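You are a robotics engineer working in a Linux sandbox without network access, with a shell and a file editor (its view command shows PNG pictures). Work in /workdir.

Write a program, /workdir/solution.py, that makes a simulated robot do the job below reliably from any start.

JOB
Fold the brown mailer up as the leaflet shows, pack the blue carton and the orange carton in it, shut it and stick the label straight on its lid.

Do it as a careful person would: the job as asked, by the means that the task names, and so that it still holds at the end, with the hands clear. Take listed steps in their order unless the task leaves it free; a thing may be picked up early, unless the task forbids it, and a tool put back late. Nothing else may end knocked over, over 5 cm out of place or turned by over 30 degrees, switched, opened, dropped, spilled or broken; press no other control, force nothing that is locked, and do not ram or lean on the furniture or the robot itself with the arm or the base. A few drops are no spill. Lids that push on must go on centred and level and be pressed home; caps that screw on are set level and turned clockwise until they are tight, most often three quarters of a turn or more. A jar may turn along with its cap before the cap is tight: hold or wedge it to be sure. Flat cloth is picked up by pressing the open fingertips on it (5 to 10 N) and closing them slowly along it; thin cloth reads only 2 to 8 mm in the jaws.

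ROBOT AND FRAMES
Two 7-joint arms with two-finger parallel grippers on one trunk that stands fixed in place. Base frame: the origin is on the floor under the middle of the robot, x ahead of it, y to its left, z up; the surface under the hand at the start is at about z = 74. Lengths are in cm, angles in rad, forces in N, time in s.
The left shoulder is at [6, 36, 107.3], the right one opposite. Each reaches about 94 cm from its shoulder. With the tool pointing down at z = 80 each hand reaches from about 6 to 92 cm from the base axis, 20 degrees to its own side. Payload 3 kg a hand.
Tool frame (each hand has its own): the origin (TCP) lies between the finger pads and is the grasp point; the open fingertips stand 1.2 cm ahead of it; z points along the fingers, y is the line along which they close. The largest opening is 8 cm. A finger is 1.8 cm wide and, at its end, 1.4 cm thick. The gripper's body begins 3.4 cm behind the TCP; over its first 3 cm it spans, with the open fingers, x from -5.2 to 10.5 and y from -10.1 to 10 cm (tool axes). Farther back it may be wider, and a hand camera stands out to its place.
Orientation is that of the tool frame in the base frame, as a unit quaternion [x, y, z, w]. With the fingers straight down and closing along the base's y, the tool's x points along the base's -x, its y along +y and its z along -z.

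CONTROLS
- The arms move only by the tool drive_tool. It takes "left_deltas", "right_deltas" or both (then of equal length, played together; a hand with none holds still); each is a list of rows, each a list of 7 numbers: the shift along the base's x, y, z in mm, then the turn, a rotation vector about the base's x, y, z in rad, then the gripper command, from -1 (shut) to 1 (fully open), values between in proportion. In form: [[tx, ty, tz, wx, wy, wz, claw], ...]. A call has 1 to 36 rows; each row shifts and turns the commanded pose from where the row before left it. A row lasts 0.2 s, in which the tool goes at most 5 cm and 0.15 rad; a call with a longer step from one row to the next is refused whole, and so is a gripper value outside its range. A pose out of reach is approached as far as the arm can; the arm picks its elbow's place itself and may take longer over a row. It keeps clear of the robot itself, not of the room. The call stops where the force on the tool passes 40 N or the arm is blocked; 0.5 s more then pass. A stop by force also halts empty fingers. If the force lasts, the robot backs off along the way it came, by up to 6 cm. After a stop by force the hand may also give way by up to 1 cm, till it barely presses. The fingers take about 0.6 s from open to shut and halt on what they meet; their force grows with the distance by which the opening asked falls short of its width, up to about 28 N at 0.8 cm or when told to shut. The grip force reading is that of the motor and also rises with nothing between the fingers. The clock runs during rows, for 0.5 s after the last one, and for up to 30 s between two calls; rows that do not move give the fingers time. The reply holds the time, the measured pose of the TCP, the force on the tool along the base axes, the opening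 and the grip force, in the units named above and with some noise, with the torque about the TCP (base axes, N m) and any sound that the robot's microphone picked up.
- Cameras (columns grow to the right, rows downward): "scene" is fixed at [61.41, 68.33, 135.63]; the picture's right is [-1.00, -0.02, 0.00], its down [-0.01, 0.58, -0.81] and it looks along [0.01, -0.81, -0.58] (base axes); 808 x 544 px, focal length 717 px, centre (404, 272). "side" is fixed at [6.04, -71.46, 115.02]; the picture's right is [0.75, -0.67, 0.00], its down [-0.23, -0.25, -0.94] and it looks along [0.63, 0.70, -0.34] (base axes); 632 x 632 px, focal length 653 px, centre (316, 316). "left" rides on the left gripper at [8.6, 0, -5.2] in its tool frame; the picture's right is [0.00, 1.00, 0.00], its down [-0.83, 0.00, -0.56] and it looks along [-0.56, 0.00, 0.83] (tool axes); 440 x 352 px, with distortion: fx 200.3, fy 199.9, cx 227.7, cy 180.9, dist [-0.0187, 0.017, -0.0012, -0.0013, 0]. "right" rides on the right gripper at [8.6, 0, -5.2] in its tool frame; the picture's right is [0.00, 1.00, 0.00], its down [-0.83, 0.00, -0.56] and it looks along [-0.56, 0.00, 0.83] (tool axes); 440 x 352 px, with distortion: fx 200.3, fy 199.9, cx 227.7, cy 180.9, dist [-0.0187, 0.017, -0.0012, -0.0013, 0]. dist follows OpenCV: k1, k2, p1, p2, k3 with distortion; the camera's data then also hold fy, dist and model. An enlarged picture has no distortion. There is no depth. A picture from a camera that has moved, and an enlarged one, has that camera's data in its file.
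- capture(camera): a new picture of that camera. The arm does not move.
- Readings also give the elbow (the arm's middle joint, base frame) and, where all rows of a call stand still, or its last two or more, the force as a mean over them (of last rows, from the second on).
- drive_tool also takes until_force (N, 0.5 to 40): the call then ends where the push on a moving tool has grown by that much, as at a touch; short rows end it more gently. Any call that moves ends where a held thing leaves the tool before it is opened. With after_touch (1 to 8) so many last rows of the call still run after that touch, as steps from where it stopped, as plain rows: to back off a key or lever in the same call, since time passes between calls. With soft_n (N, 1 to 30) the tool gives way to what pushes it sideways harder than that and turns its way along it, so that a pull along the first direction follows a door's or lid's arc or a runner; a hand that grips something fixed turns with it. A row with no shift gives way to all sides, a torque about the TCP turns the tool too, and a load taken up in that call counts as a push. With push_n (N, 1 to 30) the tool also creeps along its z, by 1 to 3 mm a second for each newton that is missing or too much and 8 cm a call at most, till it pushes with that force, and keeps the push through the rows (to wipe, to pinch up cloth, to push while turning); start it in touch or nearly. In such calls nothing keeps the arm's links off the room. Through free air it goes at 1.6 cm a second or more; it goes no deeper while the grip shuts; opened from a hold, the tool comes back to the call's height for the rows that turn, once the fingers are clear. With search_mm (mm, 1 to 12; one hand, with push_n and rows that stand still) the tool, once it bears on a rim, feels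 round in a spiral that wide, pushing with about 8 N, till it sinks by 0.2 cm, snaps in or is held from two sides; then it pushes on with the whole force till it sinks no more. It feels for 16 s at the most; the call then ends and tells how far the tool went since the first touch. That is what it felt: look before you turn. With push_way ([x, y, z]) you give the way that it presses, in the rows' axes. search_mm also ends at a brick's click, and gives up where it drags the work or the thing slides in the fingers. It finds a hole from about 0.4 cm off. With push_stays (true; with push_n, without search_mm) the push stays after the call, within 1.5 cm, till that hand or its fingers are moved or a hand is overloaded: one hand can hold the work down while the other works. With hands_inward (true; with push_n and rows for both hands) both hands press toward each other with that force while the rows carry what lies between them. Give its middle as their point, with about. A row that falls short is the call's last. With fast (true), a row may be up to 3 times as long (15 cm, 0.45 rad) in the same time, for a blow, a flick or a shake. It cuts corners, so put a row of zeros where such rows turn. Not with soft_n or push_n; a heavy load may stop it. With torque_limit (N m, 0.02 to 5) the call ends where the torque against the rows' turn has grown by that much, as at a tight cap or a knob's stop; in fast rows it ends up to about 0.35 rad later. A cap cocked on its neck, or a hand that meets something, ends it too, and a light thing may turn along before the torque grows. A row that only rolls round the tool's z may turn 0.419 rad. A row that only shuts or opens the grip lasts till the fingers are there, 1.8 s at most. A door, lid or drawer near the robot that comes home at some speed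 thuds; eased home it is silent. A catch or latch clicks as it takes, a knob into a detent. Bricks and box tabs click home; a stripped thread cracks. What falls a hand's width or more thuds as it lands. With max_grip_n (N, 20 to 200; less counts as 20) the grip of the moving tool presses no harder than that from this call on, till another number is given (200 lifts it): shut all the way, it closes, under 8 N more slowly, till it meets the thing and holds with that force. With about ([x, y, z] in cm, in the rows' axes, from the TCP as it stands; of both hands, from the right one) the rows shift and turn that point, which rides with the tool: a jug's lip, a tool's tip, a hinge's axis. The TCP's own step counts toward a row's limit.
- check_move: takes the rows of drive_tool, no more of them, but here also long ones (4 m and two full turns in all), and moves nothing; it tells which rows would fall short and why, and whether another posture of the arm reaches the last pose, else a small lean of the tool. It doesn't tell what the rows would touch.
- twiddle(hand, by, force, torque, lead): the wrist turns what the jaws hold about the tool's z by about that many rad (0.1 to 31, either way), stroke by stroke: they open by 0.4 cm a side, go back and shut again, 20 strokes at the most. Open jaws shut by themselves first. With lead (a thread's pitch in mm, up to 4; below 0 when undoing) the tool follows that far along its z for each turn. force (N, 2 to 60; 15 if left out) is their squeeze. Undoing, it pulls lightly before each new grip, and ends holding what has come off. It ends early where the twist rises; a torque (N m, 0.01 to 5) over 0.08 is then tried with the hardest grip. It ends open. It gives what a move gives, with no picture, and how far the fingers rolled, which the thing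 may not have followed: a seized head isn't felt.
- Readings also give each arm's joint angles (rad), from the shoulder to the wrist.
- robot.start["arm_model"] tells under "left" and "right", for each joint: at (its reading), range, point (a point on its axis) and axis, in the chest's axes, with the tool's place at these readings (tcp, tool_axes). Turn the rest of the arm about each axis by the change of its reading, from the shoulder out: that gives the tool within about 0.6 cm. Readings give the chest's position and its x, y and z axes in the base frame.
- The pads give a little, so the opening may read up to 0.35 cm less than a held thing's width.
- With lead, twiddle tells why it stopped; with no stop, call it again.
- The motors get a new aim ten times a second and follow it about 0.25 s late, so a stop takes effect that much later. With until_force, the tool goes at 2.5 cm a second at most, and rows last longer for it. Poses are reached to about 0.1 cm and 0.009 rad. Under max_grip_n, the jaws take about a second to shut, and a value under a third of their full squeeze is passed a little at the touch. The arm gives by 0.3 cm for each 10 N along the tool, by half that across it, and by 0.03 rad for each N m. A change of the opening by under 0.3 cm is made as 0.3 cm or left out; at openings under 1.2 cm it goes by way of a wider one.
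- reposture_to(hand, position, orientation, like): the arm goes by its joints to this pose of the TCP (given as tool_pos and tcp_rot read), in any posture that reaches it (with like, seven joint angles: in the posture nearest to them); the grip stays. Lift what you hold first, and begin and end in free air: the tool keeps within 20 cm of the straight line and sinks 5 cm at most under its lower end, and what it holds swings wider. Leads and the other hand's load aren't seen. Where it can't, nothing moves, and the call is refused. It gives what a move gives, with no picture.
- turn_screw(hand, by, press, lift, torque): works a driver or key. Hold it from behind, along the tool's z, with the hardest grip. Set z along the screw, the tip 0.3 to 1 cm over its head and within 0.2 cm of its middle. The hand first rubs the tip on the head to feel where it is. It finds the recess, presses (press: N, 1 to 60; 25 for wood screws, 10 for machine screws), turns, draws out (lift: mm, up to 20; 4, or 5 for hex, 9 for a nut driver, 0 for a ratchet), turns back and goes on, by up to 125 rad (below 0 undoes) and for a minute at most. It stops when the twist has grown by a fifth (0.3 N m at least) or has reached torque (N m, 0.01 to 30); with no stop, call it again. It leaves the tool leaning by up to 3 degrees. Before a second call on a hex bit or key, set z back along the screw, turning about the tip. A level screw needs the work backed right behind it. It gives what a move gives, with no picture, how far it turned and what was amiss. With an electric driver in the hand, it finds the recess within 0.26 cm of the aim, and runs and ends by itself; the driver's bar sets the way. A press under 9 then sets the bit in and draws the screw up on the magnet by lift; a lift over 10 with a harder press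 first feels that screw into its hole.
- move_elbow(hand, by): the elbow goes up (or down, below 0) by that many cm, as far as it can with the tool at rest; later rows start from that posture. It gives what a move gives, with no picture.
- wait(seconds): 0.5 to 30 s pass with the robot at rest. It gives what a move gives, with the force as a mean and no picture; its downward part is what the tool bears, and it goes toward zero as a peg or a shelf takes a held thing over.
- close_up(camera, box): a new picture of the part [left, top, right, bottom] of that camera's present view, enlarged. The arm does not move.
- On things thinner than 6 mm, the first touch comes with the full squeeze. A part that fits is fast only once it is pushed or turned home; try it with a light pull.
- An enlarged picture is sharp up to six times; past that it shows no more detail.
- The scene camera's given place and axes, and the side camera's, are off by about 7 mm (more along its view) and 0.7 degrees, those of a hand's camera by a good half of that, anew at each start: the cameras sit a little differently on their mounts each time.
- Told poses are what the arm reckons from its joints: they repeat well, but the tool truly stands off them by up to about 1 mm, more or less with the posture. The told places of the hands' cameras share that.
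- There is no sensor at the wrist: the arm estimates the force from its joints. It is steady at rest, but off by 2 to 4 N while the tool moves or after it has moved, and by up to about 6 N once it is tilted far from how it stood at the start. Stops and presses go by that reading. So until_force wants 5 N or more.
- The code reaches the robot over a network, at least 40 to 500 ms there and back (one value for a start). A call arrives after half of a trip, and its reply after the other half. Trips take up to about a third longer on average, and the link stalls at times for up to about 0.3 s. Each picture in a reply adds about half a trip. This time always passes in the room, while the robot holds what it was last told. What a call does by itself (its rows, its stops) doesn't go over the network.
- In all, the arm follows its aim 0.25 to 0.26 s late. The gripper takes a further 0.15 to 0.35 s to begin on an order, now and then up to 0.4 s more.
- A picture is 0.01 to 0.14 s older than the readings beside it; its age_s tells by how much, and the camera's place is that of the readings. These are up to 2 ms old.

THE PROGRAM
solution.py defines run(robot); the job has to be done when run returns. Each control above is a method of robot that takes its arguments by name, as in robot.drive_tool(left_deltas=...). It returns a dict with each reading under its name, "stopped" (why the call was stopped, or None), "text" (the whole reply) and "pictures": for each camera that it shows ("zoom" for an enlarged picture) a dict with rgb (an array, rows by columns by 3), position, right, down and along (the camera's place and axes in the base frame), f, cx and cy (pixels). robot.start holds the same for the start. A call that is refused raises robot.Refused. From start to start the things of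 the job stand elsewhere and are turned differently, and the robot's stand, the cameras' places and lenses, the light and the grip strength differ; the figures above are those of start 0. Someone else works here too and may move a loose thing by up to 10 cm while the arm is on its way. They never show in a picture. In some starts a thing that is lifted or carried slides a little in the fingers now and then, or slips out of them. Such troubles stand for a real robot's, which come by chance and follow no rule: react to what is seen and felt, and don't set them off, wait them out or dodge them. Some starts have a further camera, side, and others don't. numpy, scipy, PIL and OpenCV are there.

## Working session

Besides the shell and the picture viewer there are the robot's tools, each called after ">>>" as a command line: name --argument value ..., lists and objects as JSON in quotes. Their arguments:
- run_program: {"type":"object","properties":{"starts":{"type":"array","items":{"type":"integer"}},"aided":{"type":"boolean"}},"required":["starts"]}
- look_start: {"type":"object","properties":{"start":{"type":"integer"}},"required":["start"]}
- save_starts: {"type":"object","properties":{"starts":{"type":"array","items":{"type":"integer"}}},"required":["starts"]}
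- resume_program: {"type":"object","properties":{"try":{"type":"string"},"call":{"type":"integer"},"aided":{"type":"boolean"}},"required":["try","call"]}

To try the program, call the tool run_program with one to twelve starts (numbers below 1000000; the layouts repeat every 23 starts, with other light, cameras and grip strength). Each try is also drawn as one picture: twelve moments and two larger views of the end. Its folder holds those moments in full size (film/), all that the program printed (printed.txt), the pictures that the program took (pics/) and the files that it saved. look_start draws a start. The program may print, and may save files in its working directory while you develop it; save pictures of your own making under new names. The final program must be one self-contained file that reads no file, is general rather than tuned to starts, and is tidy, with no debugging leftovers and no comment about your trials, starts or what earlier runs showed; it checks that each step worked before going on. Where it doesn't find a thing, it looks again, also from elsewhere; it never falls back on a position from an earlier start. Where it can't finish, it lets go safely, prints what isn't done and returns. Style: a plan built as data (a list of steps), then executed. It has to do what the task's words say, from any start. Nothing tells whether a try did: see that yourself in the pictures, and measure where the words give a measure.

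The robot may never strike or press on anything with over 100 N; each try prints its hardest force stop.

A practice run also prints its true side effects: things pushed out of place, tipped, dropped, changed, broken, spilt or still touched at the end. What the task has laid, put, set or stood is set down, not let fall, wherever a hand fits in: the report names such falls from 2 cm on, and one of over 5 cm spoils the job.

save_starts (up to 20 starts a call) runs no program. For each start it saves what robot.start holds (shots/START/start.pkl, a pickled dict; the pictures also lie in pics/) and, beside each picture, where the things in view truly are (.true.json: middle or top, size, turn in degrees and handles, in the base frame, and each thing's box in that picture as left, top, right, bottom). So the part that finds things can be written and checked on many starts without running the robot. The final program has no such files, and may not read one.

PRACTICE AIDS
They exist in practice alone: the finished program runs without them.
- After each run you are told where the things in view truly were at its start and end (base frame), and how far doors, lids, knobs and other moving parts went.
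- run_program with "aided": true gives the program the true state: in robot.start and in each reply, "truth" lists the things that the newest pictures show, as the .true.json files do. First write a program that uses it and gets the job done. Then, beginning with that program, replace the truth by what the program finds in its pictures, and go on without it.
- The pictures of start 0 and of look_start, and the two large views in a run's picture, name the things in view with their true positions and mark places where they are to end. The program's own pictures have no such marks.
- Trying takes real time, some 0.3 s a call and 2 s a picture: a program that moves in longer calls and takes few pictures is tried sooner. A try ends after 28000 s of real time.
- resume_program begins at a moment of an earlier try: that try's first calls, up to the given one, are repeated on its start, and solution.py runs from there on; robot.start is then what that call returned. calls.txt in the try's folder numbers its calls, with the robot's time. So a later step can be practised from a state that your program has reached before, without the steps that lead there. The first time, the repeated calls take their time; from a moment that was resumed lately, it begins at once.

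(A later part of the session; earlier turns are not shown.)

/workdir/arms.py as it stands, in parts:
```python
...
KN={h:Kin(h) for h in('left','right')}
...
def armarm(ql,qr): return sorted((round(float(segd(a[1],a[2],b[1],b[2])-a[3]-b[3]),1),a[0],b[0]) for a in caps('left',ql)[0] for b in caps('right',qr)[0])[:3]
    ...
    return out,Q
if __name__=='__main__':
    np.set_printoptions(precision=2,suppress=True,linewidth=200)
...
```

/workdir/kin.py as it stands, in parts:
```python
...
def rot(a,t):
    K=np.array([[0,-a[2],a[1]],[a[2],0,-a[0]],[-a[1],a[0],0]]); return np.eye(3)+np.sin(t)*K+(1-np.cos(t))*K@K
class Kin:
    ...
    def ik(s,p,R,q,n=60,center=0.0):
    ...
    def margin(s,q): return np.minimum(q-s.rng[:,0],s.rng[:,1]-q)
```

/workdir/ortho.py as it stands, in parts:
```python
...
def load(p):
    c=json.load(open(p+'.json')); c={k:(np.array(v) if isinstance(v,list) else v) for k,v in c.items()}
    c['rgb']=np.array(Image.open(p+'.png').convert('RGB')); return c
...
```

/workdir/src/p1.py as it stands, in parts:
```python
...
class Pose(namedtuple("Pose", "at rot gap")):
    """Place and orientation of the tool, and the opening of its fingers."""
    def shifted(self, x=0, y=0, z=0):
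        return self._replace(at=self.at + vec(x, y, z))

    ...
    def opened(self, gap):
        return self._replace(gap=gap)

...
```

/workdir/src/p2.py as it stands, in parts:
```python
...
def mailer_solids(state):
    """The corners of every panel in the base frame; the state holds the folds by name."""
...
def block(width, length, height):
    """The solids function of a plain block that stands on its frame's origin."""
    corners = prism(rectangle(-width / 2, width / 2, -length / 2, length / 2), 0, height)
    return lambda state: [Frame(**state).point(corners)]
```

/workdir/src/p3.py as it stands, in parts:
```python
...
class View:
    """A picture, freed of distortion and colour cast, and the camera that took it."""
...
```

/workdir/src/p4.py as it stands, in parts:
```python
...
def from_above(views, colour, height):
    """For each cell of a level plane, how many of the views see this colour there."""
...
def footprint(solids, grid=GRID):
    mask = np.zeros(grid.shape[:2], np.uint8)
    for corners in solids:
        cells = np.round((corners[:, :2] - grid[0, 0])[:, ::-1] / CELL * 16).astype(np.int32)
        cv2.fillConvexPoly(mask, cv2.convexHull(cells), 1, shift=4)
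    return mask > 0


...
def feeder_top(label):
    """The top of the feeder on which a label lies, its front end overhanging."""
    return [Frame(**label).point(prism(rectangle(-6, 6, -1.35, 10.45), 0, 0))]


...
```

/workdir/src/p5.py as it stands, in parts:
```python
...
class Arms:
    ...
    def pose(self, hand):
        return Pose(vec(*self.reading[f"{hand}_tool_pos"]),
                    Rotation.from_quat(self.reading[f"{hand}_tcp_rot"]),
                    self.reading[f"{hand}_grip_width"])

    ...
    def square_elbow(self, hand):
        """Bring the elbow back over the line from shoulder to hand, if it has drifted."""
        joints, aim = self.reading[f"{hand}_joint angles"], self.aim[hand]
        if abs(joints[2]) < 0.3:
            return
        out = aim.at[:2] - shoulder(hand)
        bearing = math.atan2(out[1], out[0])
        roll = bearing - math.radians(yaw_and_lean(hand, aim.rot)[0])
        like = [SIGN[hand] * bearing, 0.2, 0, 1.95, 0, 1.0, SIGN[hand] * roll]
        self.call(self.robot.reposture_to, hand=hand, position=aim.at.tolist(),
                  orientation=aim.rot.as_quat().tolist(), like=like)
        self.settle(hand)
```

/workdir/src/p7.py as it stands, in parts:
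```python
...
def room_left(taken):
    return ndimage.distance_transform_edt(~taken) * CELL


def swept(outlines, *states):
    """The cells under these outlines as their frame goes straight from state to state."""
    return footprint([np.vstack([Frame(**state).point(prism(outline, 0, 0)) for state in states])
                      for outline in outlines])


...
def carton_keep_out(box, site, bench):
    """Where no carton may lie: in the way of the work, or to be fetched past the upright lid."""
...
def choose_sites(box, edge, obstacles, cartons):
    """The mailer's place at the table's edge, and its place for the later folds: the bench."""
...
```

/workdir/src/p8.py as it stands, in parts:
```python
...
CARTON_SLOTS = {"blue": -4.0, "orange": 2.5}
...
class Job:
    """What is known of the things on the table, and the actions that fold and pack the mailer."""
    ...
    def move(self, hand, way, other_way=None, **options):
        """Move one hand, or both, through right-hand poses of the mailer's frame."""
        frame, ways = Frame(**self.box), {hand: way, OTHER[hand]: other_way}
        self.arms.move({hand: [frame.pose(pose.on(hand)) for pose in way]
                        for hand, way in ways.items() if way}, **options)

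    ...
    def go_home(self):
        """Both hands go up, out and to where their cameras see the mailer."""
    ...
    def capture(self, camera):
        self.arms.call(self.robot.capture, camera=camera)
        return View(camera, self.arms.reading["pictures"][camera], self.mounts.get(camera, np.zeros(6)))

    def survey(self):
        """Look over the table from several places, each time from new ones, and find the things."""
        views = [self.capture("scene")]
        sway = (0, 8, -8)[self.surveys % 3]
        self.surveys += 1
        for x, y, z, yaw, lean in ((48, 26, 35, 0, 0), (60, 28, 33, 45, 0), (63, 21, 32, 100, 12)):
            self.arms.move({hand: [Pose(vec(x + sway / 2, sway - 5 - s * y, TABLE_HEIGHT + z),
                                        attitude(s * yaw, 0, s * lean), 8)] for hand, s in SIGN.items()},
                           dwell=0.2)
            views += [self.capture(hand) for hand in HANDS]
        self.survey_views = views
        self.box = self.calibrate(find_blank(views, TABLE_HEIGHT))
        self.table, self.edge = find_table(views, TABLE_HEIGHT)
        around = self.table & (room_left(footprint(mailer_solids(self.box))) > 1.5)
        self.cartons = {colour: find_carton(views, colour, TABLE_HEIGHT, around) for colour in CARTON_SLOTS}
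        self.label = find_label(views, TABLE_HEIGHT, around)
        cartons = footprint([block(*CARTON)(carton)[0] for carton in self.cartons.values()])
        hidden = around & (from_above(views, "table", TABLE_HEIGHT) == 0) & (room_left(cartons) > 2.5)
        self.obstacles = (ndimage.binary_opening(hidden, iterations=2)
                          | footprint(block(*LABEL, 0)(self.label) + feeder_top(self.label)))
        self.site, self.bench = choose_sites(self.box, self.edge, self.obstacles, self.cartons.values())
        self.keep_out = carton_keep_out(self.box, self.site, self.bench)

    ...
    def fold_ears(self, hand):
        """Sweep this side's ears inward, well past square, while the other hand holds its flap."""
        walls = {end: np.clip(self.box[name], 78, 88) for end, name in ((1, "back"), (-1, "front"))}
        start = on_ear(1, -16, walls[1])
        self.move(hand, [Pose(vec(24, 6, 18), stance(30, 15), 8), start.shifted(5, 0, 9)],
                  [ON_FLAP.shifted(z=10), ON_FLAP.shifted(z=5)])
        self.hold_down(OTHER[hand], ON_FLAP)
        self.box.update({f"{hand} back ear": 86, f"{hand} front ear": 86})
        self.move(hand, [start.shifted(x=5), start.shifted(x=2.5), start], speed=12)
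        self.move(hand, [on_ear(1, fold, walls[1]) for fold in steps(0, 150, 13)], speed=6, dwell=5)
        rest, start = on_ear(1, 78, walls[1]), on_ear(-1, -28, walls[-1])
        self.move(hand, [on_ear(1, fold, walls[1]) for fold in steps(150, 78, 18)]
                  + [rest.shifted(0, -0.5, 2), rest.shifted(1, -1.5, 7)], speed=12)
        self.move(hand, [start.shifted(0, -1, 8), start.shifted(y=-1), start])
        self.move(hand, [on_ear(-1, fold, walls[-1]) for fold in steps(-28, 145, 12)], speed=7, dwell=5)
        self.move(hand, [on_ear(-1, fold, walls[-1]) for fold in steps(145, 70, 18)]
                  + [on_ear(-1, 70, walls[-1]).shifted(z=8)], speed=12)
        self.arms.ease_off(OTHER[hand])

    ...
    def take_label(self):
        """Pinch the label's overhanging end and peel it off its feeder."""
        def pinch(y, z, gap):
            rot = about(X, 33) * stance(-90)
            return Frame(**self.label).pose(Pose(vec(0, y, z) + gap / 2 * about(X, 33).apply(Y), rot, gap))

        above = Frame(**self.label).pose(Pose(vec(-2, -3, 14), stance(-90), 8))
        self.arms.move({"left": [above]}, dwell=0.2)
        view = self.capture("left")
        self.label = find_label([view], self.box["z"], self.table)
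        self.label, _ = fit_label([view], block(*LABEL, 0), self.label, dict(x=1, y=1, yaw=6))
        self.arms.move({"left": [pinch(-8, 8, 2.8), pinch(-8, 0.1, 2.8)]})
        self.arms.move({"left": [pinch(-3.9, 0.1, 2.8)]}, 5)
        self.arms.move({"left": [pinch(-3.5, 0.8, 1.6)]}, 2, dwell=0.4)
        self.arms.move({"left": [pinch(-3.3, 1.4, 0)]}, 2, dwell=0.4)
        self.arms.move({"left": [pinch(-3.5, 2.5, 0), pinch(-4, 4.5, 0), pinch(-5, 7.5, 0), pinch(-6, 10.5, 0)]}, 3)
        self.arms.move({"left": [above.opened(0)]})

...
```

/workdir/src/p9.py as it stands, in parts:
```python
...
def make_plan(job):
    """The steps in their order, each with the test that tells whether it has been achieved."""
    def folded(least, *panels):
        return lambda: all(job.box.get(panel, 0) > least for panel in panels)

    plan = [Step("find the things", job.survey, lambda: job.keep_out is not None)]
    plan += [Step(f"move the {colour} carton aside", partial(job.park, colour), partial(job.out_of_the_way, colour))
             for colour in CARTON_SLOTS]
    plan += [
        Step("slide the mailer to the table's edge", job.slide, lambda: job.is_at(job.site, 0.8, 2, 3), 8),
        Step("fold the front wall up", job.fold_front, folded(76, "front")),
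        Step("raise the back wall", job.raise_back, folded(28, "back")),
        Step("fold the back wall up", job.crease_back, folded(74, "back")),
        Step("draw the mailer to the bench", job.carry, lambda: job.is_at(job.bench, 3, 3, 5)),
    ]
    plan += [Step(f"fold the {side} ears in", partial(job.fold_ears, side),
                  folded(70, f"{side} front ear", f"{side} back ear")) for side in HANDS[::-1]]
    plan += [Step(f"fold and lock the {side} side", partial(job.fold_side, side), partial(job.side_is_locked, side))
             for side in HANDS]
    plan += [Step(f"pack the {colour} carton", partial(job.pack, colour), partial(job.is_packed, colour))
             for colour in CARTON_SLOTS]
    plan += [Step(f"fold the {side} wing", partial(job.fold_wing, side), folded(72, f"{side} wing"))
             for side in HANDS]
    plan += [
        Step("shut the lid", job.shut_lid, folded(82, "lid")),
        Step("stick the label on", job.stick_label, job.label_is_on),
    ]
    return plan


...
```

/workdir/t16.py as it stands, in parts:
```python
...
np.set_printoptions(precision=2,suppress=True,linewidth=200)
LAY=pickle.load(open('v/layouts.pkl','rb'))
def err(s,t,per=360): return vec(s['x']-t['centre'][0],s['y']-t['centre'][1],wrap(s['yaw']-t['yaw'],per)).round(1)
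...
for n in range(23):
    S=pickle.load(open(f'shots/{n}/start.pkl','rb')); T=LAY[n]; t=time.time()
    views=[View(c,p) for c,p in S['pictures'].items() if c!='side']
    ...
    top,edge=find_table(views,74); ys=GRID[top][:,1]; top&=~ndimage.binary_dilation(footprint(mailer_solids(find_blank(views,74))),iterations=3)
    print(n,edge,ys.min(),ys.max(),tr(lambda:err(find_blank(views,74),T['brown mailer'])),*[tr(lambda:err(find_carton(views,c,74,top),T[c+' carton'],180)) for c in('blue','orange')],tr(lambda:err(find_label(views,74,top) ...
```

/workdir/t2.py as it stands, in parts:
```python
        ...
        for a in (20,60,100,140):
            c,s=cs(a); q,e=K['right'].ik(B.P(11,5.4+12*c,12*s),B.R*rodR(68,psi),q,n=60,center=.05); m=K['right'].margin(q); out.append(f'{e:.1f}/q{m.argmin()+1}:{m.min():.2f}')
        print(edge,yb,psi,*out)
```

```bash
cd /workdir; cat > dry.py <<'E'
"""offline dry run: kinematics + clearances"""
import sys,pickle,glob
for f in sorted(glob.glob('src/p*.py')): exec(compile(open(f).read(),f,'exec'))
import arms as AR, geom
np.set_printoptions(precision=2,suppress=True,linewidth=200)
LAY=pickle.load(open('v/layouts.pkl','rb'))
EDGE=[44,39,43,44,39,44,49,43,49,44,49,44,44,44,49,39,39,49,54,39,44,49,44]
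ENDS=[(-54,35),(-41,44),(-46,40),(-41,45),(-51,35),(-55,30),(-50,35),(-51,34),(-41,45),(-55,32),(-41,45),(-55,35),(-55,30),(-56,30),(-46,39),(-40,45),(-45,39),(-48,39),(-37,48),(-54,35),(-46,40),(-52,34),(-41,41)]
SHORT={'front':'fw','back':'bw','lid':'l','tuck':'tf'}
for sd in HANDS:
    for k,v in {'front ear':'fe','back ear':'be','outer':'ow','top':'wt','inner':'iw','wing':'lw'}.items(): SHORT[f'{sd} {k}']=sd[0]+v
class Fake:
    class Refused(Exception): pass
    def __init__(s,n):
        S=pickle.load(open(f'shots/{n}/start.pkl','rb')); s.t=0; s.log=[]; s.step=''; s.tag=''
        s.p={h:Pose(vec(*S[h+'_tool_pos']),Rotation.from_quat(S[h+'_tcp_rot']),8) for h in HANDS}; s.q={h:vec(*S[h+'_joint angles']) for h in HANDS}; s.start=s.read()
    def read(s):
        r=dict(stopped=None,text='',t=s.t)
        for h in HANDS: r.update({h+'_tool_pos':s.p[h].at,h+'_tcp_rot':s.p[h].rot.as_quat(),h+'_grip_width':s.p[h].gap,h+'_joint angles':s.q[h]})
        return r
    def drive_tool(s,**kw):
        rows={h:kw[h+'_deltas'] for h in HANDS if h+'_deltas' in kw}
        f=sys._getframe()
        while f.f_back and not(f.f_code.co_filename.endswith('p8.py') and f.f_code.co_name!='move'): f=f.f_back
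        for i in range(len(next(iter(rows.values())))):
            err={}
            for h in rows:
                r=vec(*rows[h][i]); assert np.linalg.norm(r[:3])<=50 and np.linalg.norm(r[3:6])<=.15,r
                s.p[h]=Pose(s.p[h].at+r[:3]/10,Rotation.from_rotvec(r[3:6])*s.p[h].rot,r[6]*4+4); s.q[h],err[h]=AR.KN[h].ik(s.p[h].at,s.p[h].rot,s.q[h],n=12)
            s.t+=.2; s.log.append(dict(step=s.step,line=f.f_lineno,p=dict(s.p),q=dict(s.q),err=err,box=dict(s.job.box or {}),pre=s.pre))
        s.t+=.8; return s.read()
    def wait(s,seconds): s.t+=seconds; return s.read()
    def reposture_to(s,hand,position,orientation,like): s.q[hand],e=AR.KN[hand].ik(s.p[hand].at,s.p[hand].rot,like); s.t+=3; return s.read()
def st(t,z=74): return dict(x=t['centre'][0],y=t['centre'][1],z=z,yaw=t['yaw'])
class Dry(Job):
    def survey(s):
        n=s.n; T=LAY[n]; s.box=st(T['brown mailer']); s.cartons={c:st(T[c+' carton']) for c in CARTON_SLOTS}; s.label=st(T['label'],81.5); s.edge=EDGE[n]
        s.table=(GRID[...,0]>s.edge)&(GRID[...,1]>ENDS[n][0])&(GRID[...,1]<ENDS[n][1])
        S=pickle.load(open(f'shots/{n}/start.pkl','rb')); v=[View(c,p) for c,p in S['pictures'].items()]
        near=footprint(mailer_solids(s.box)+[block(*CARTON)(c)[0] for c in s.cartons.values()])
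        s.leaf=ndimage.binary_opening(s.table&(from_above(v,'table',74)==0)&(room_left(near)>2)&(GRID[...,0]>s.edge+36)&(from_above(v[:1],'white',74)>0),iterations=1)
        s.obstacles=s.leaf|footprint(block(*LABEL,0)(s.label)+feeder_top(s.label))
        s.site,s.bench=choose_sites(s.box,s.edge,s.obstacles,s.cartons.values())
        if s.force: s.site.update(y=s.force[1]); s.bench.update(x=s.force[0],y=s.force[1])
        s.keep_out=carton_keep_out(s.box,s.site,s.bench); s.packed=set(); s.stuck=False
    def look(s): s.go_home()
    def capture(s,c): return None
    def is_packed(s,c): return c in s.packed
    def pack(s,c): Job.pack(s,c); s.packed.add(c)
    def label_is_on(s): return s.stuck
    def stick_label(s): Job.stick_label(s); s.stuck=True
    def check_carton_held(s): pass
    def confirm(s,h): pass
    def lean_lid_back(s,h): Job.lean_lid_back(s,h); s.box['lid']=-6
    def shut_lid(s): s.box['lid']=-2; Job.shut_lid(s)
def dry(n,force=None,upto=99):
    r=Fake(n); j=r.job=Dry(r); j.n=n; j.force=force
    G=globals(); G['find_carton']=lambda v,c,z,w:j.cartons[c]; G['find_label']=lambda *a:j.label; G['fit_label']=lambda v,f,s,sp:(s,1)
    pose=j.arms.pose; j.arms.pose=lambda h:(lambda p:p.opened(.3) if p.gap<.01 else p)(pose(h))
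    def feel(h,goal,speed=1.5): j.arms.move({h:[goal.shifted(z=1.5 if r.step.startswith(('slide','fold the back')) and goal.gap==0 else .7)]},speed)
    j.arms.feel=feel; count={}
    for s in make_plan(j)[:upto]:
        r.step=s.title
        for k in range(s.tries):
            if s.done(): break
            r.pre=dict(j.box or {}); count[s.title]=k+1
            try: s.action()
            except Trouble as e: print('   TROUBLE',s.title,e); return r,j,count
            j.look()
    return r,j,count
def kin_report(r):
    out={}
    for e in r.log:
        k=(e['step'][:22],e['line'])
        for h,x in e['err'].items():
            m=AR.KN[h].margin(e['q'][h])
            if x>.3 or m.min()<.03: out[k+(h[0],'reach')]=max(out.get(k+(h[0],'reach'),(0,)),(round(x,1),f'q{m.argmin()+1}'))
    for e in r.log[::3]:
        d=AR.armarm(e['q']['left'],e['q']['right'])[0]; k=(e['step'][:22],e['line'],'arms')
        if d[0]<2: out[k]=min(out.get(k,(9,)),d)
    return out
if __name__=='__main__':
    for n in map(int,sys.argv[1:]):
        r,j,c=dry(n); print(n,f"site {j.site['x']:.0f},{j.site['y']} bench {j.bench['x']:.0f} t={r.t:.0f}",{k.split()[0]+k.split()[2][0]:v for k,v in c.items() if k.startswith(('move','slide'))},'blocked',((swept(EDGE_SWEEP,j.site)|swept(BENCH_SWEEP,j.site,j.bench))&j.obstacles).sum())
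        for k,v in kin_report(r).items(): print('    ',k,v)
E
time python dry.py 2
```

```text
2 site 50,-8 bench 58 t=619 {'moveb': 1, 'moveo': 1, 'slidem': 1} blocked 0
     ('shut the lid', 373, 'l', 'reach') (np.float64(3.4), 'q4')
     ('stick the label on', 396, 'l', 'reach') (np.float64(5.1), 'q7')
     ('stick the label on', 397, 'l', 'reach') (np.float64(2.5), 'q7')
     ('fold the right ears in', 285, 'arms') (-1.1, 'bulge', 'bulge')
     ('fold the right ears in', 287, 'arms') (-0.1, 'bulge', 'bulge')
     ('fold and lock the left', 318, 'arms') (-2.0, 'bulge', 'bulge')
     ('fold and lock the left', 320, 'arms') (-1.0, 'bulge', 'bulge')
     ('fold and lock the left', 323, 'arms') (-1.7, 'bulge', 'bulge')
     ('fold and lock the left', 336, 'arms') (-1.8, 'bulge', 'bulge')
     ('fold and lock the left', 337, 'arms') (-1.1, 'bulge', 'bulge')
     ('fold and lock the left', 339, 'arms') (-1.2, 'bulge', 'bulge')
     ('fold and lock the left', 340, 'arms') (-1.2, 'bulge', 'bulge')
     ('fold and lock the left', 341, 'arms') (-1.4, 'bulge', 'bulge')
     ('fold and lock the left', 342, 'arms') (-1.4, 'bulge', 'bulge')
     ('fold and lock the left', 343, 'arms') (-1.6, 'bulge', 'bulge')
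     ('fold and lock the left', 72, 'arms') (-1.0, 'bulge', 'bulge')
     ('fold and lock the left', 73, 'arms') (-1.6, 'bulge', 'bulge')
     ('fold and lock the left', 37, 'arms') (0.0, 'bulge', 'bulge')
     ('fold and lock the righ', 318, 'arms') (-0.9, 'bulge', 'bulge')
     ('fold and lock the righ', 320, 'arms') (-0.6, 'bulge', 'bulge')
     ('fold and lock the righ', 323, 'arms') (-3.1, 'bulge', 'bulge')
     ('fold and lock the righ', 336, 'arms') (-3.8, 'bulge', 'bulge')
     ('fold and lock the righ', 337, 'arms') (-3.0, 'bulge', 'bulge')
     ('fold and lock the righ', 339, 'arms') (-3.0, 'bulge', 'bulge')
     ('fold and lock the righ', 340, 'arms') (-3.0, 'bulge', 'bulge')
     ('fold and lock the righ', 341, 'arms') (-3.0, 'bulge', 'bulge')
     ('fold and lock the righ', 342, 'arms') (-3.0, 'bulge', 'bulge')
     ('fold and lock the righ', 343, 'arms') (-2.8, 'bulge', 'bulge')
     ('fold and lock the righ', 72, 'arms') (-1.6, 'bulge', 'bulge')
     ('fold and lock the righ', 73, 'arms') (-1.3, 'bulge', 'bulge')
real	0m5.649s
user	0m5.237s
sys	0m0.247s
```

```bash
cd /workdir && ls && wc -l src/*.py
```

```text
__pycache__
arms.py
ch.py
dry.py
e1.py
e10.py
e11.py
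e12.py
e13.py
e14.py
e15.py
e16.py
e17.py
e18.py
e19.py
e2.py
e20.py
e21.py
e22.py
e23.py
e24.py
e25.py
e26.py
e27.py
e3.py
e4.py
e5.py
e6.py
e7.py
e8.py
e9.py
ex.py
geom.py
kin.py
lay.py
lib.py
mk.sh
mon.py
ortho.py
pics
runs
s1.py
s2.py
shots
show.py
solution.py
src
start0
t1.py
t10.py
t11.py
t12.py
t13.py
t14.py
t15.py
t16.py
t2.py
t3.py
t4.py
t5.py
t6.py
t7.py
t8.py
t9.py
v
  110 src/p1.py
   69 src/p2.py
  171 src/p3.py
  108 src/p4.py
  119 src/p5.py
  196 src/p6.py
  123 src/p7.py
  422 src/p8.py
   63 src/p9.py
 1381 total
```

```bash
cd /workdir && cat src/p1.py src/p2.py src/p3.py
```

```text
"""Fold a mailer box, pack two cartons in it, shut it and stick a label on its lid.

Lengths are in cm, angles in degrees. Most hand poses are written in the frame of
the thing that is worked on. The mailer's frame has its origin on the table under
the middle of the floor panel, x to the right along the long side, y toward the
lid and z up. Poses are written for the right hand and mirrored for the left one.
"""
import math
import re
from collections import namedtuple
from contextlib import suppress
from functools import partial

import cv2
import numpy as np
from scipy import ndimage
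from scipy.spatial.transform import Rotation

HANDS = ("left", "right")
SIGN = {"left": -1, "right": 1}
OTHER = {"left": "right", "right": "left"}
X, Y, Z = np.eye(3)


class Trouble(Exception):
    """A step did not come out as it should."""


# ---------------------------------------------------------------- frames and poses

def vec(*values):
    return np.array(values, float)


def cos_sin(angle):
    return math.cos(math.radians(angle)), math.sin(math.radians(angle))


def wrap(angle, period=360):
    return (angle + period / 2) % period - period / 2


def about(axis, angle):
    return Rotation.from_rotvec(np.asarray(axis) * math.radians(angle))


def steps(first, last, stride):
    """Evenly spaced values from first to last, at most a stride apart."""
    return np.linspace(first, last, 1 + max(1, math.ceil(abs(last - first) / stride)))


def attitude(yaw=0, lean_x=0, lean_y=0):
    """A downward hand turned by yaw, its wrist leaning toward the base's x and y."""
    lean = Rotation.from_rotvec(np.radians([-lean_y, lean_x, 0]))
    return lean * about(Z, yaw) * about(Y, 180)


def yaw_and_lean(hand, rot):
    """The arguments of attitude, with the yaw on the branch this hand's wrist can take."""
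    up = -rot.apply(Z)
    across = math.hypot(up[0], up[1])
    lean = up[:2] / max(across, 1e-12) * math.degrees(math.atan2(across, up[2]))
    ahead = -(Rotation.from_rotvec(np.radians([lean[1], -lean[0], 0])) * rot).apply(X)
    middle = 65 * SIGN[hand]
    return vec(middle + wrap(math.degrees(math.atan2(ahead[1], ahead[0])) - middle), *lean)


class Pose(namedtuple("Pose", "at rot gap")):
    """Place and orientation of the tool, and the opening of its fingers."""

    def shifted(self, x=0, y=0, z=0):
        return self._replace(at=self.at + vec(x, y, z))

    def level(self, z):
        return self._replace(at=vec(self.at[0], self.at[1], z))

    def opened(self, gap):
        return self._replace(gap=gap)

    def turned(self, turn, pivot):
        return Pose(pivot + turn.apply(self.at - pivot), turn * self.rot, self.gap)

    def on(self, hand):
        """A right-hand pose as it is for this hand."""
        if hand == "right":
            return self
        flip = np.diag([-1.0, 1, 1])
        rot = Rotation.from_matrix(flip @ self.rot.as_matrix() @ np.diag([1.0, -1, 1]))
        return Pose(flip @ self.at, rot, self.gap)


class Frame:
    """An upright frame, given by the x, y, z and yaw of a thing's state."""

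    def __init__(self, x, y, z, yaw, **_):
        self.origin, self.turn = vec(x, y, z), about(Z, yaw)

    def point(self, points):
        return self.origin + self.turn.apply(points)

    def local_point(self, points):
        return self.turn.inv().apply(points - self.origin)

    def pose(self, pose):
        return Pose(self.point(pose.at), self.turn * pose.rot, pose.gap)

    def local_pose(self, pose):
        return Pose(self.local_point(pose.at), self.turn.inv() * pose.rot, pose.gap)


# ---------------------------------------------------------------- shapes of the things

CARD = 0.3
CARTON = (4.6, 6.8, 2.2)
LABEL = (5.0, 7.5)
FEEDER_HEIGHT = 7.5

Panel = namedtuple("Panel", "parent hinge axis corners")


def prism(outline, low, high):
    return np.array([(x, y, z) for z in (low, high) for x, y in outline], float)


def rectangle(left, right, front, back):
    return [(left, front), (right, front), (right, back), (left, back)]


def cut_blank():
    """The mailer's convex panels as they lie flat, each hinged to an earlier one."""
    panels = {}

    def add(name, parent, hinge, axis, outline):
        panels[name] = Panel(parent, vec(*hinge, CARD / 2), vec(*axis, 0), prism(outline, 0, CARD))

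    add("floor", None, (0, 0), (1, 0), rectangle(-8.87, 8.87, -5.42, 5.42))
    add("front", "floor", (0, -5.42), (-1, 0), rectangle(-8.55, 8.55, -10.7, -5.42))
    add("back", "floor", (0, 5.42), (1, 0), rectangle(-8.55, 8.55, 5.42, 10.7))
    add("lid", "back", (0, 10.7), (1, 0), rectangle(-7.75, 7.75, 10.7, 21.15))
    tuck = [(7.25, 21.15), (7.25, 23.6), (7.07, 24.5), (6.58, 25.23), (5.85, 25.72), (4.95, 25.9)]
    add("tuck", "lid", (0, 21.15), (1, 0), [(s * x, y) for s in (1, -1) for x, y in tuck])
    ear = [(8.55, 5.7), (13.15, 5.7), (13.55, 6.1), (13.55, 8.9), (11, 10.4), (8.55, 10.5)]
    wing = [(7.75, 20.65), (12.1, 19.05), (12.1, 15.5), (11.1, 13.6), (9.35, 11.6), (7.75, 10.8)]
    inner = [(14.83, -5.2), (20.1, -4.85), (20.1, 4.85), (14.83, 5.2)]
    for side, s in SIGN.items():
        for name, parent, hinge, outline in (
                ("front ear", "front", 8.55, [(x, -y) for x, y in ear]),
                ("back ear", "back", 8.55, ear),
                ("outer", "floor", 8.87, rectangle(8.87, 14.07, -5.55, 5.55)),
                ("top", f"{side} outer", 14.07, rectangle(14.07, 14.83, -5.2, 5.2)),
                ("inner", f"{side} top", 14.83, inner),
                ("wing", "lid", 7.75, wing)):
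            add(f"{side} {name}", parent, (s * hinge, 0), (0, -s), [(s * x, y) for x, y in outline])
    return panels


PANELS = cut_blank()


def mailer_solids(state):
    """The corners of every panel in the base frame; the state holds the folds by name."""
    frame = Frame(state["x"], state["y"], state["z"], state["yaw"])
    placed = {None: (frame.turn.as_matrix(), frame.origin)}
    solids = []
    for name, panel in PANELS.items():
        turn, origin = placed[panel.parent]
        fold = cv2.Rodrigues(panel.axis * math.radians(state.get(name, 0)))[0]
        turn, origin = turn @ fold, origin + turn @ (panel.hinge - fold @ panel.hinge)
        placed[name] = turn, origin
        solids.append(panel.corners @ turn.T + origin)
    return solids


def block(width, length, height):
    """The solids function of a plain block that stands on its frame's origin."""
    corners = prism(rectangle(-width / 2, width / 2, -length / 2, length / 2), 0, height)
    return lambda state: [Frame(**state).point(corners)]


# ---------------------------------------------------------------- pictures

COLOURS = {  # ranges of hue, saturation and brightness in a white-balanced picture
    "card": ((20, 55), (0.2, 0.66), (0.08, 1.5)),
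    "table": ((135, 190), (0.3, 1.0), (0.08, 1.5)),
    "orange": ((5, 28), (0.58, 1.0), (0.15, 1.5)),
    "blue": ((205, 240), (0.35, 1.0), (0.3, 1.5)),
    "white": ((0, 360), (0.0, 0.16), (0.55, 1.5)),
    "dark": ((0, 360), (0.0, 0.45), (0.0, 0.45)),
}
NEAR = 6.0


def sample(image, pixels):
    """The image's values at these pixels, interpolated."""
    flat = np.ascontiguousarray(pixels, np.float32).reshape(-1, pixels.shape[-2], 2)
    values = cv2.remap(image, flat, None, cv2.INTER_LINEAR, borderMode=cv2.BORDER_REPLICATE)
    return values.reshape(pixels.shape[:-1] + image.shape[2:])


def blobs(mask, least):
    """The mask's connected patches of at least so many pixels, the largest first."""
    count, labels, stats, _ = cv2.connectedComponentsWithStats(mask.astype(np.uint8))
    order = sorted(range(1, count), key=lambda i: -stats[i, cv2.CC_STAT_AREA])
    return [labels == i for i in order if stats[i, cv2.CC_STAT_AREA] >= least]


def hull_of(mask):
    filled = np.zeros(mask.shape, np.uint8)
    return cv2.fillConvexPoly(filled, cv2.convexHull(cv2.findNonZero(mask.astype(np.uint8))), 1) > 0


class View:
    """A picture, freed of distortion and colour cast, and the camera that took it."""

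    def __init__(self, camera, picture, mount=np.zeros(6)):
        self.camera, self.mount = camera, mount
        self.focal = vec(picture["f"], picture.get("fy", picture["f"]))
        self.centre = vec(picture["cx"], picture["cy"]) - 0.5
        self.position = vec(*picture["position"])
        self.axes = np.array([picture["right"], picture["down"], picture["along"]], float)
        rgb = picture["rgb"].astype(np.float32) / 255
        if "dist" in picture:
            lens = np.vstack([np.c_[np.diag(self.focal), self.centre], Z])
            maps = cv2.initUndistortRectifyMap(lens, vec(*picture["dist"]), None, lens,
                                               rgb.shape[1::-1], cv2.CV_32FC1)
            rgb = cv2.remap(rgb, *maps, cv2.INTER_LINEAR, borderMode=cv2.BORDER_REPLICATE)
        _, saturation, value = cv2.split(cv2.cvtColor(rgb, cv2.COLOR_RGB2HSV))
        greys = rgb[(saturation < 0.2) & (value > 0.25) & (value < 0.95)]
        if len(greys) > 500:
            rgb = rgb / np.median(greys / greys.mean(1, keepdims=True), 0)
        self.rgb = cv2.GaussianBlur(rgb, (0, 0), 0.6)
        self.hsv = cv2.cvtColor(self.rgb, cv2.COLOR_RGB2HSV)
        self.size = vec(*rgb.shape[1::-1])

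    def mask(self, colour):
        low, high = np.array(COLOURS[colour]).T
        return ((self.hsv >= low) & (self.hsv <= high)).all(2)

    def placement(self, error=0):
        """The camera's position and axes, its mount being off by a shift and a turn."""
        mount = self.mount + error
        turn = cv2.Rodrigues(np.radians(mount[3:]))[0]
        return self.position + mount[:3] @ self.axes, turn.T @ self.axes

    def project(self, points, error=0):
        position, axes = self.placement(error)
        local = (points - position) @ axes.T
        return self.centre + self.focal * local[..., :2] / np.maximum(local[..., 2:], NEAR)

    def on_plane(self, pixels, height):
        """Where the rays through these pixels meet a level plane."""
        position, axes = self.placement()
        flat = (pixels - self.centre) / self.focal
        rays = np.concatenate([flat, np.ones(flat.shape[:-1] + (1,))], -1) @ axes
        return position + rays * (height - position[2]) / np.minimum(rays[..., 2:], -1e-3)

    def holds(self, pixels, border=3):
        return ((pixels >= border) & (pixels <= self.size - 1 - border)).all(-1)

    def draw(self, solids):
        mask = np.zeros(self.rgb.shape[:2], np.uint8)
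        for corners in solids:
            hull = cv2.convexHull(np.round(self.project(corners) * 16).astype(np.int32))
            cv2.fillConvexPoly(mask, hull, 1, shift=4)
        return mask

    def outline(self, solids, error=0):
        """Samples along the solids' common silhouette: corner pairs, shares and normals."""
        drawn = self.draw(solids).astype(np.float32)
        rows, first = [], 0
        for corners in solids:
            pixels = self.project(corners, error)
            ring = cv2.convexHull(pixels.astype(np.float32), returnPoints=False).ravel()
            for a, b in zip(ring, np.roll(ring, -1)):
                along = pixels[b] - pixels[a]
                length = np.linalg.norm(along)
                if 5 < length < 2000:
                    normal = vec(along[1], -along[0]) / length
                    rows += [(first + a, first + b, share, *normal)
                             for share in steps(2 / length, 1 - 2 / length, 3 / length)]
            first += len(corners)
        rows = np.array(rows).reshape(-1, 5)
        edges = Edges(rows[:, 0].astype(int), rows[:, 1].astype(int), rows[:, 2:3], rows[:, 3:])
        at = edges.pixels(self.project(np.vstack(solids), error))
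        outside = at[:, None] + edges.normal[:, None] * vec(2.5, 4.5)[:, None]
        keep = self.holds(at, 5) & (sample(drawn, outside).max(1) < 0.3) if len(at) else []
        return Edges(*(part[keep] for part in edges))


class Edges(namedtuple("Edges", "first second share normal")):
    def pixels(self, corner_pixels):
        return corner_pixels[self.first] * (1 - self.share) + corner_pixels[self.second] * self.share


def edge_offsets(view, inside, at, normal, reach):
    """How far along each normal the region really ends, or nan where it does not."""
    along = np.arange(-reach, reach + 0.1, 0.5)
    profile = sample(inside, at[:, None] + normal[:, None] * along[:, None])
    ends = (profile[:, :-1] >= 0.5) & (profile[:, 1:] < 0.5)
    distance = np.where(ends, np.abs(along[:-1] + 0.25), np.inf)
    rough = along[distance.argmin(1)] + 0.25
    span = np.arange(-2.75, 2.8, 0.5)
    colours = sample(view.rgb, at[:, None] + normal[:, None] * (rough[:, None] + span)[..., None])
    tint = colours - colours.mean(2, keepdims=True)
    near, far = tint[:, :2].mean(1), tint[:, -2:].mean(1)
    contrast = np.maximum(((near - far) ** 2).sum(1), 1e-6)
    share = ((tint - far[:, None]) * (near - far)[:, None]).sum(2) / contrast[:, None]
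    return np.where(ends.any(1), rough + (share.clip(0, 1).mean(1) - 0.5) * 6, np.nan)


def fit_outline(views, regions, solids_of, state, spread, reaches=(8, 5, 3, 2, 2)):
    """Adjust the state until the model's silhouette lies on the regions' borders.

    spread names the free values and how far each may be off; a name (camera, i) is
    one of the six errors of that camera's mount. Returns the new state and the
    share of the silhouette that was found where the model has it.
    """
    names, prior = list(spread), np.array([state.get(name, 0.0) for name in spread])
    sigma, values, matched = np.array(list(spread.values()), float), prior.copy(), 0.0
    regions = [region.astype(np.float32) for region in regions]

    def error(trial, view):
        return np.array([trial.get((view.camera, i), 0.0) for i in range(6)])

    for reach in reaches:
        trials = [{**state, **dict(zip(names, values + nudge))}
                  for nudge in [0, *np.diag(sigma) * 0.01]]
        solids = [solids_of(trial) for trial in trials]
        slopes, misses = [], []
        for view, region in zip(views, regions):
            edges = view.outline(solids[0], error(trials[0], view))
            if len(edges.first):
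                at = np.array([edges.pixels(view.project(np.vstack(corners), error(trial, view)))
                               for trial, corners in zip(trials, solids)])
                slopes.append(((at[1:] - at[0]) * edges.normal).sum(2).T / 0.01)
                misses.append(edge_offsets(view, region, at[0], edges.normal, reach))
        if not misses:
            break
        slopes, misses = np.vstack(slopes), np.concatenate(misses)
        found = np.isfinite(misses)
        slopes, misses, change = slopes[found], misses[found], np.zeros(len(names))
        for _ in range(4):
            weights = 0.5 / (1 + ((misses - slopes @ change) / (reach / 4)) ** 2) ** 2
            change = np.linalg.solve(slopes.T * weights @ slopes + np.eye(len(names)),
                                     slopes.T * weights @ misses + (prior - values) / sigma)
        values = values + change * sigma
        matched = (np.abs(misses - slopes @ change) < 1.2).sum() / len(found)
    return {**state, **dict(zip(names, values))}, matched
```

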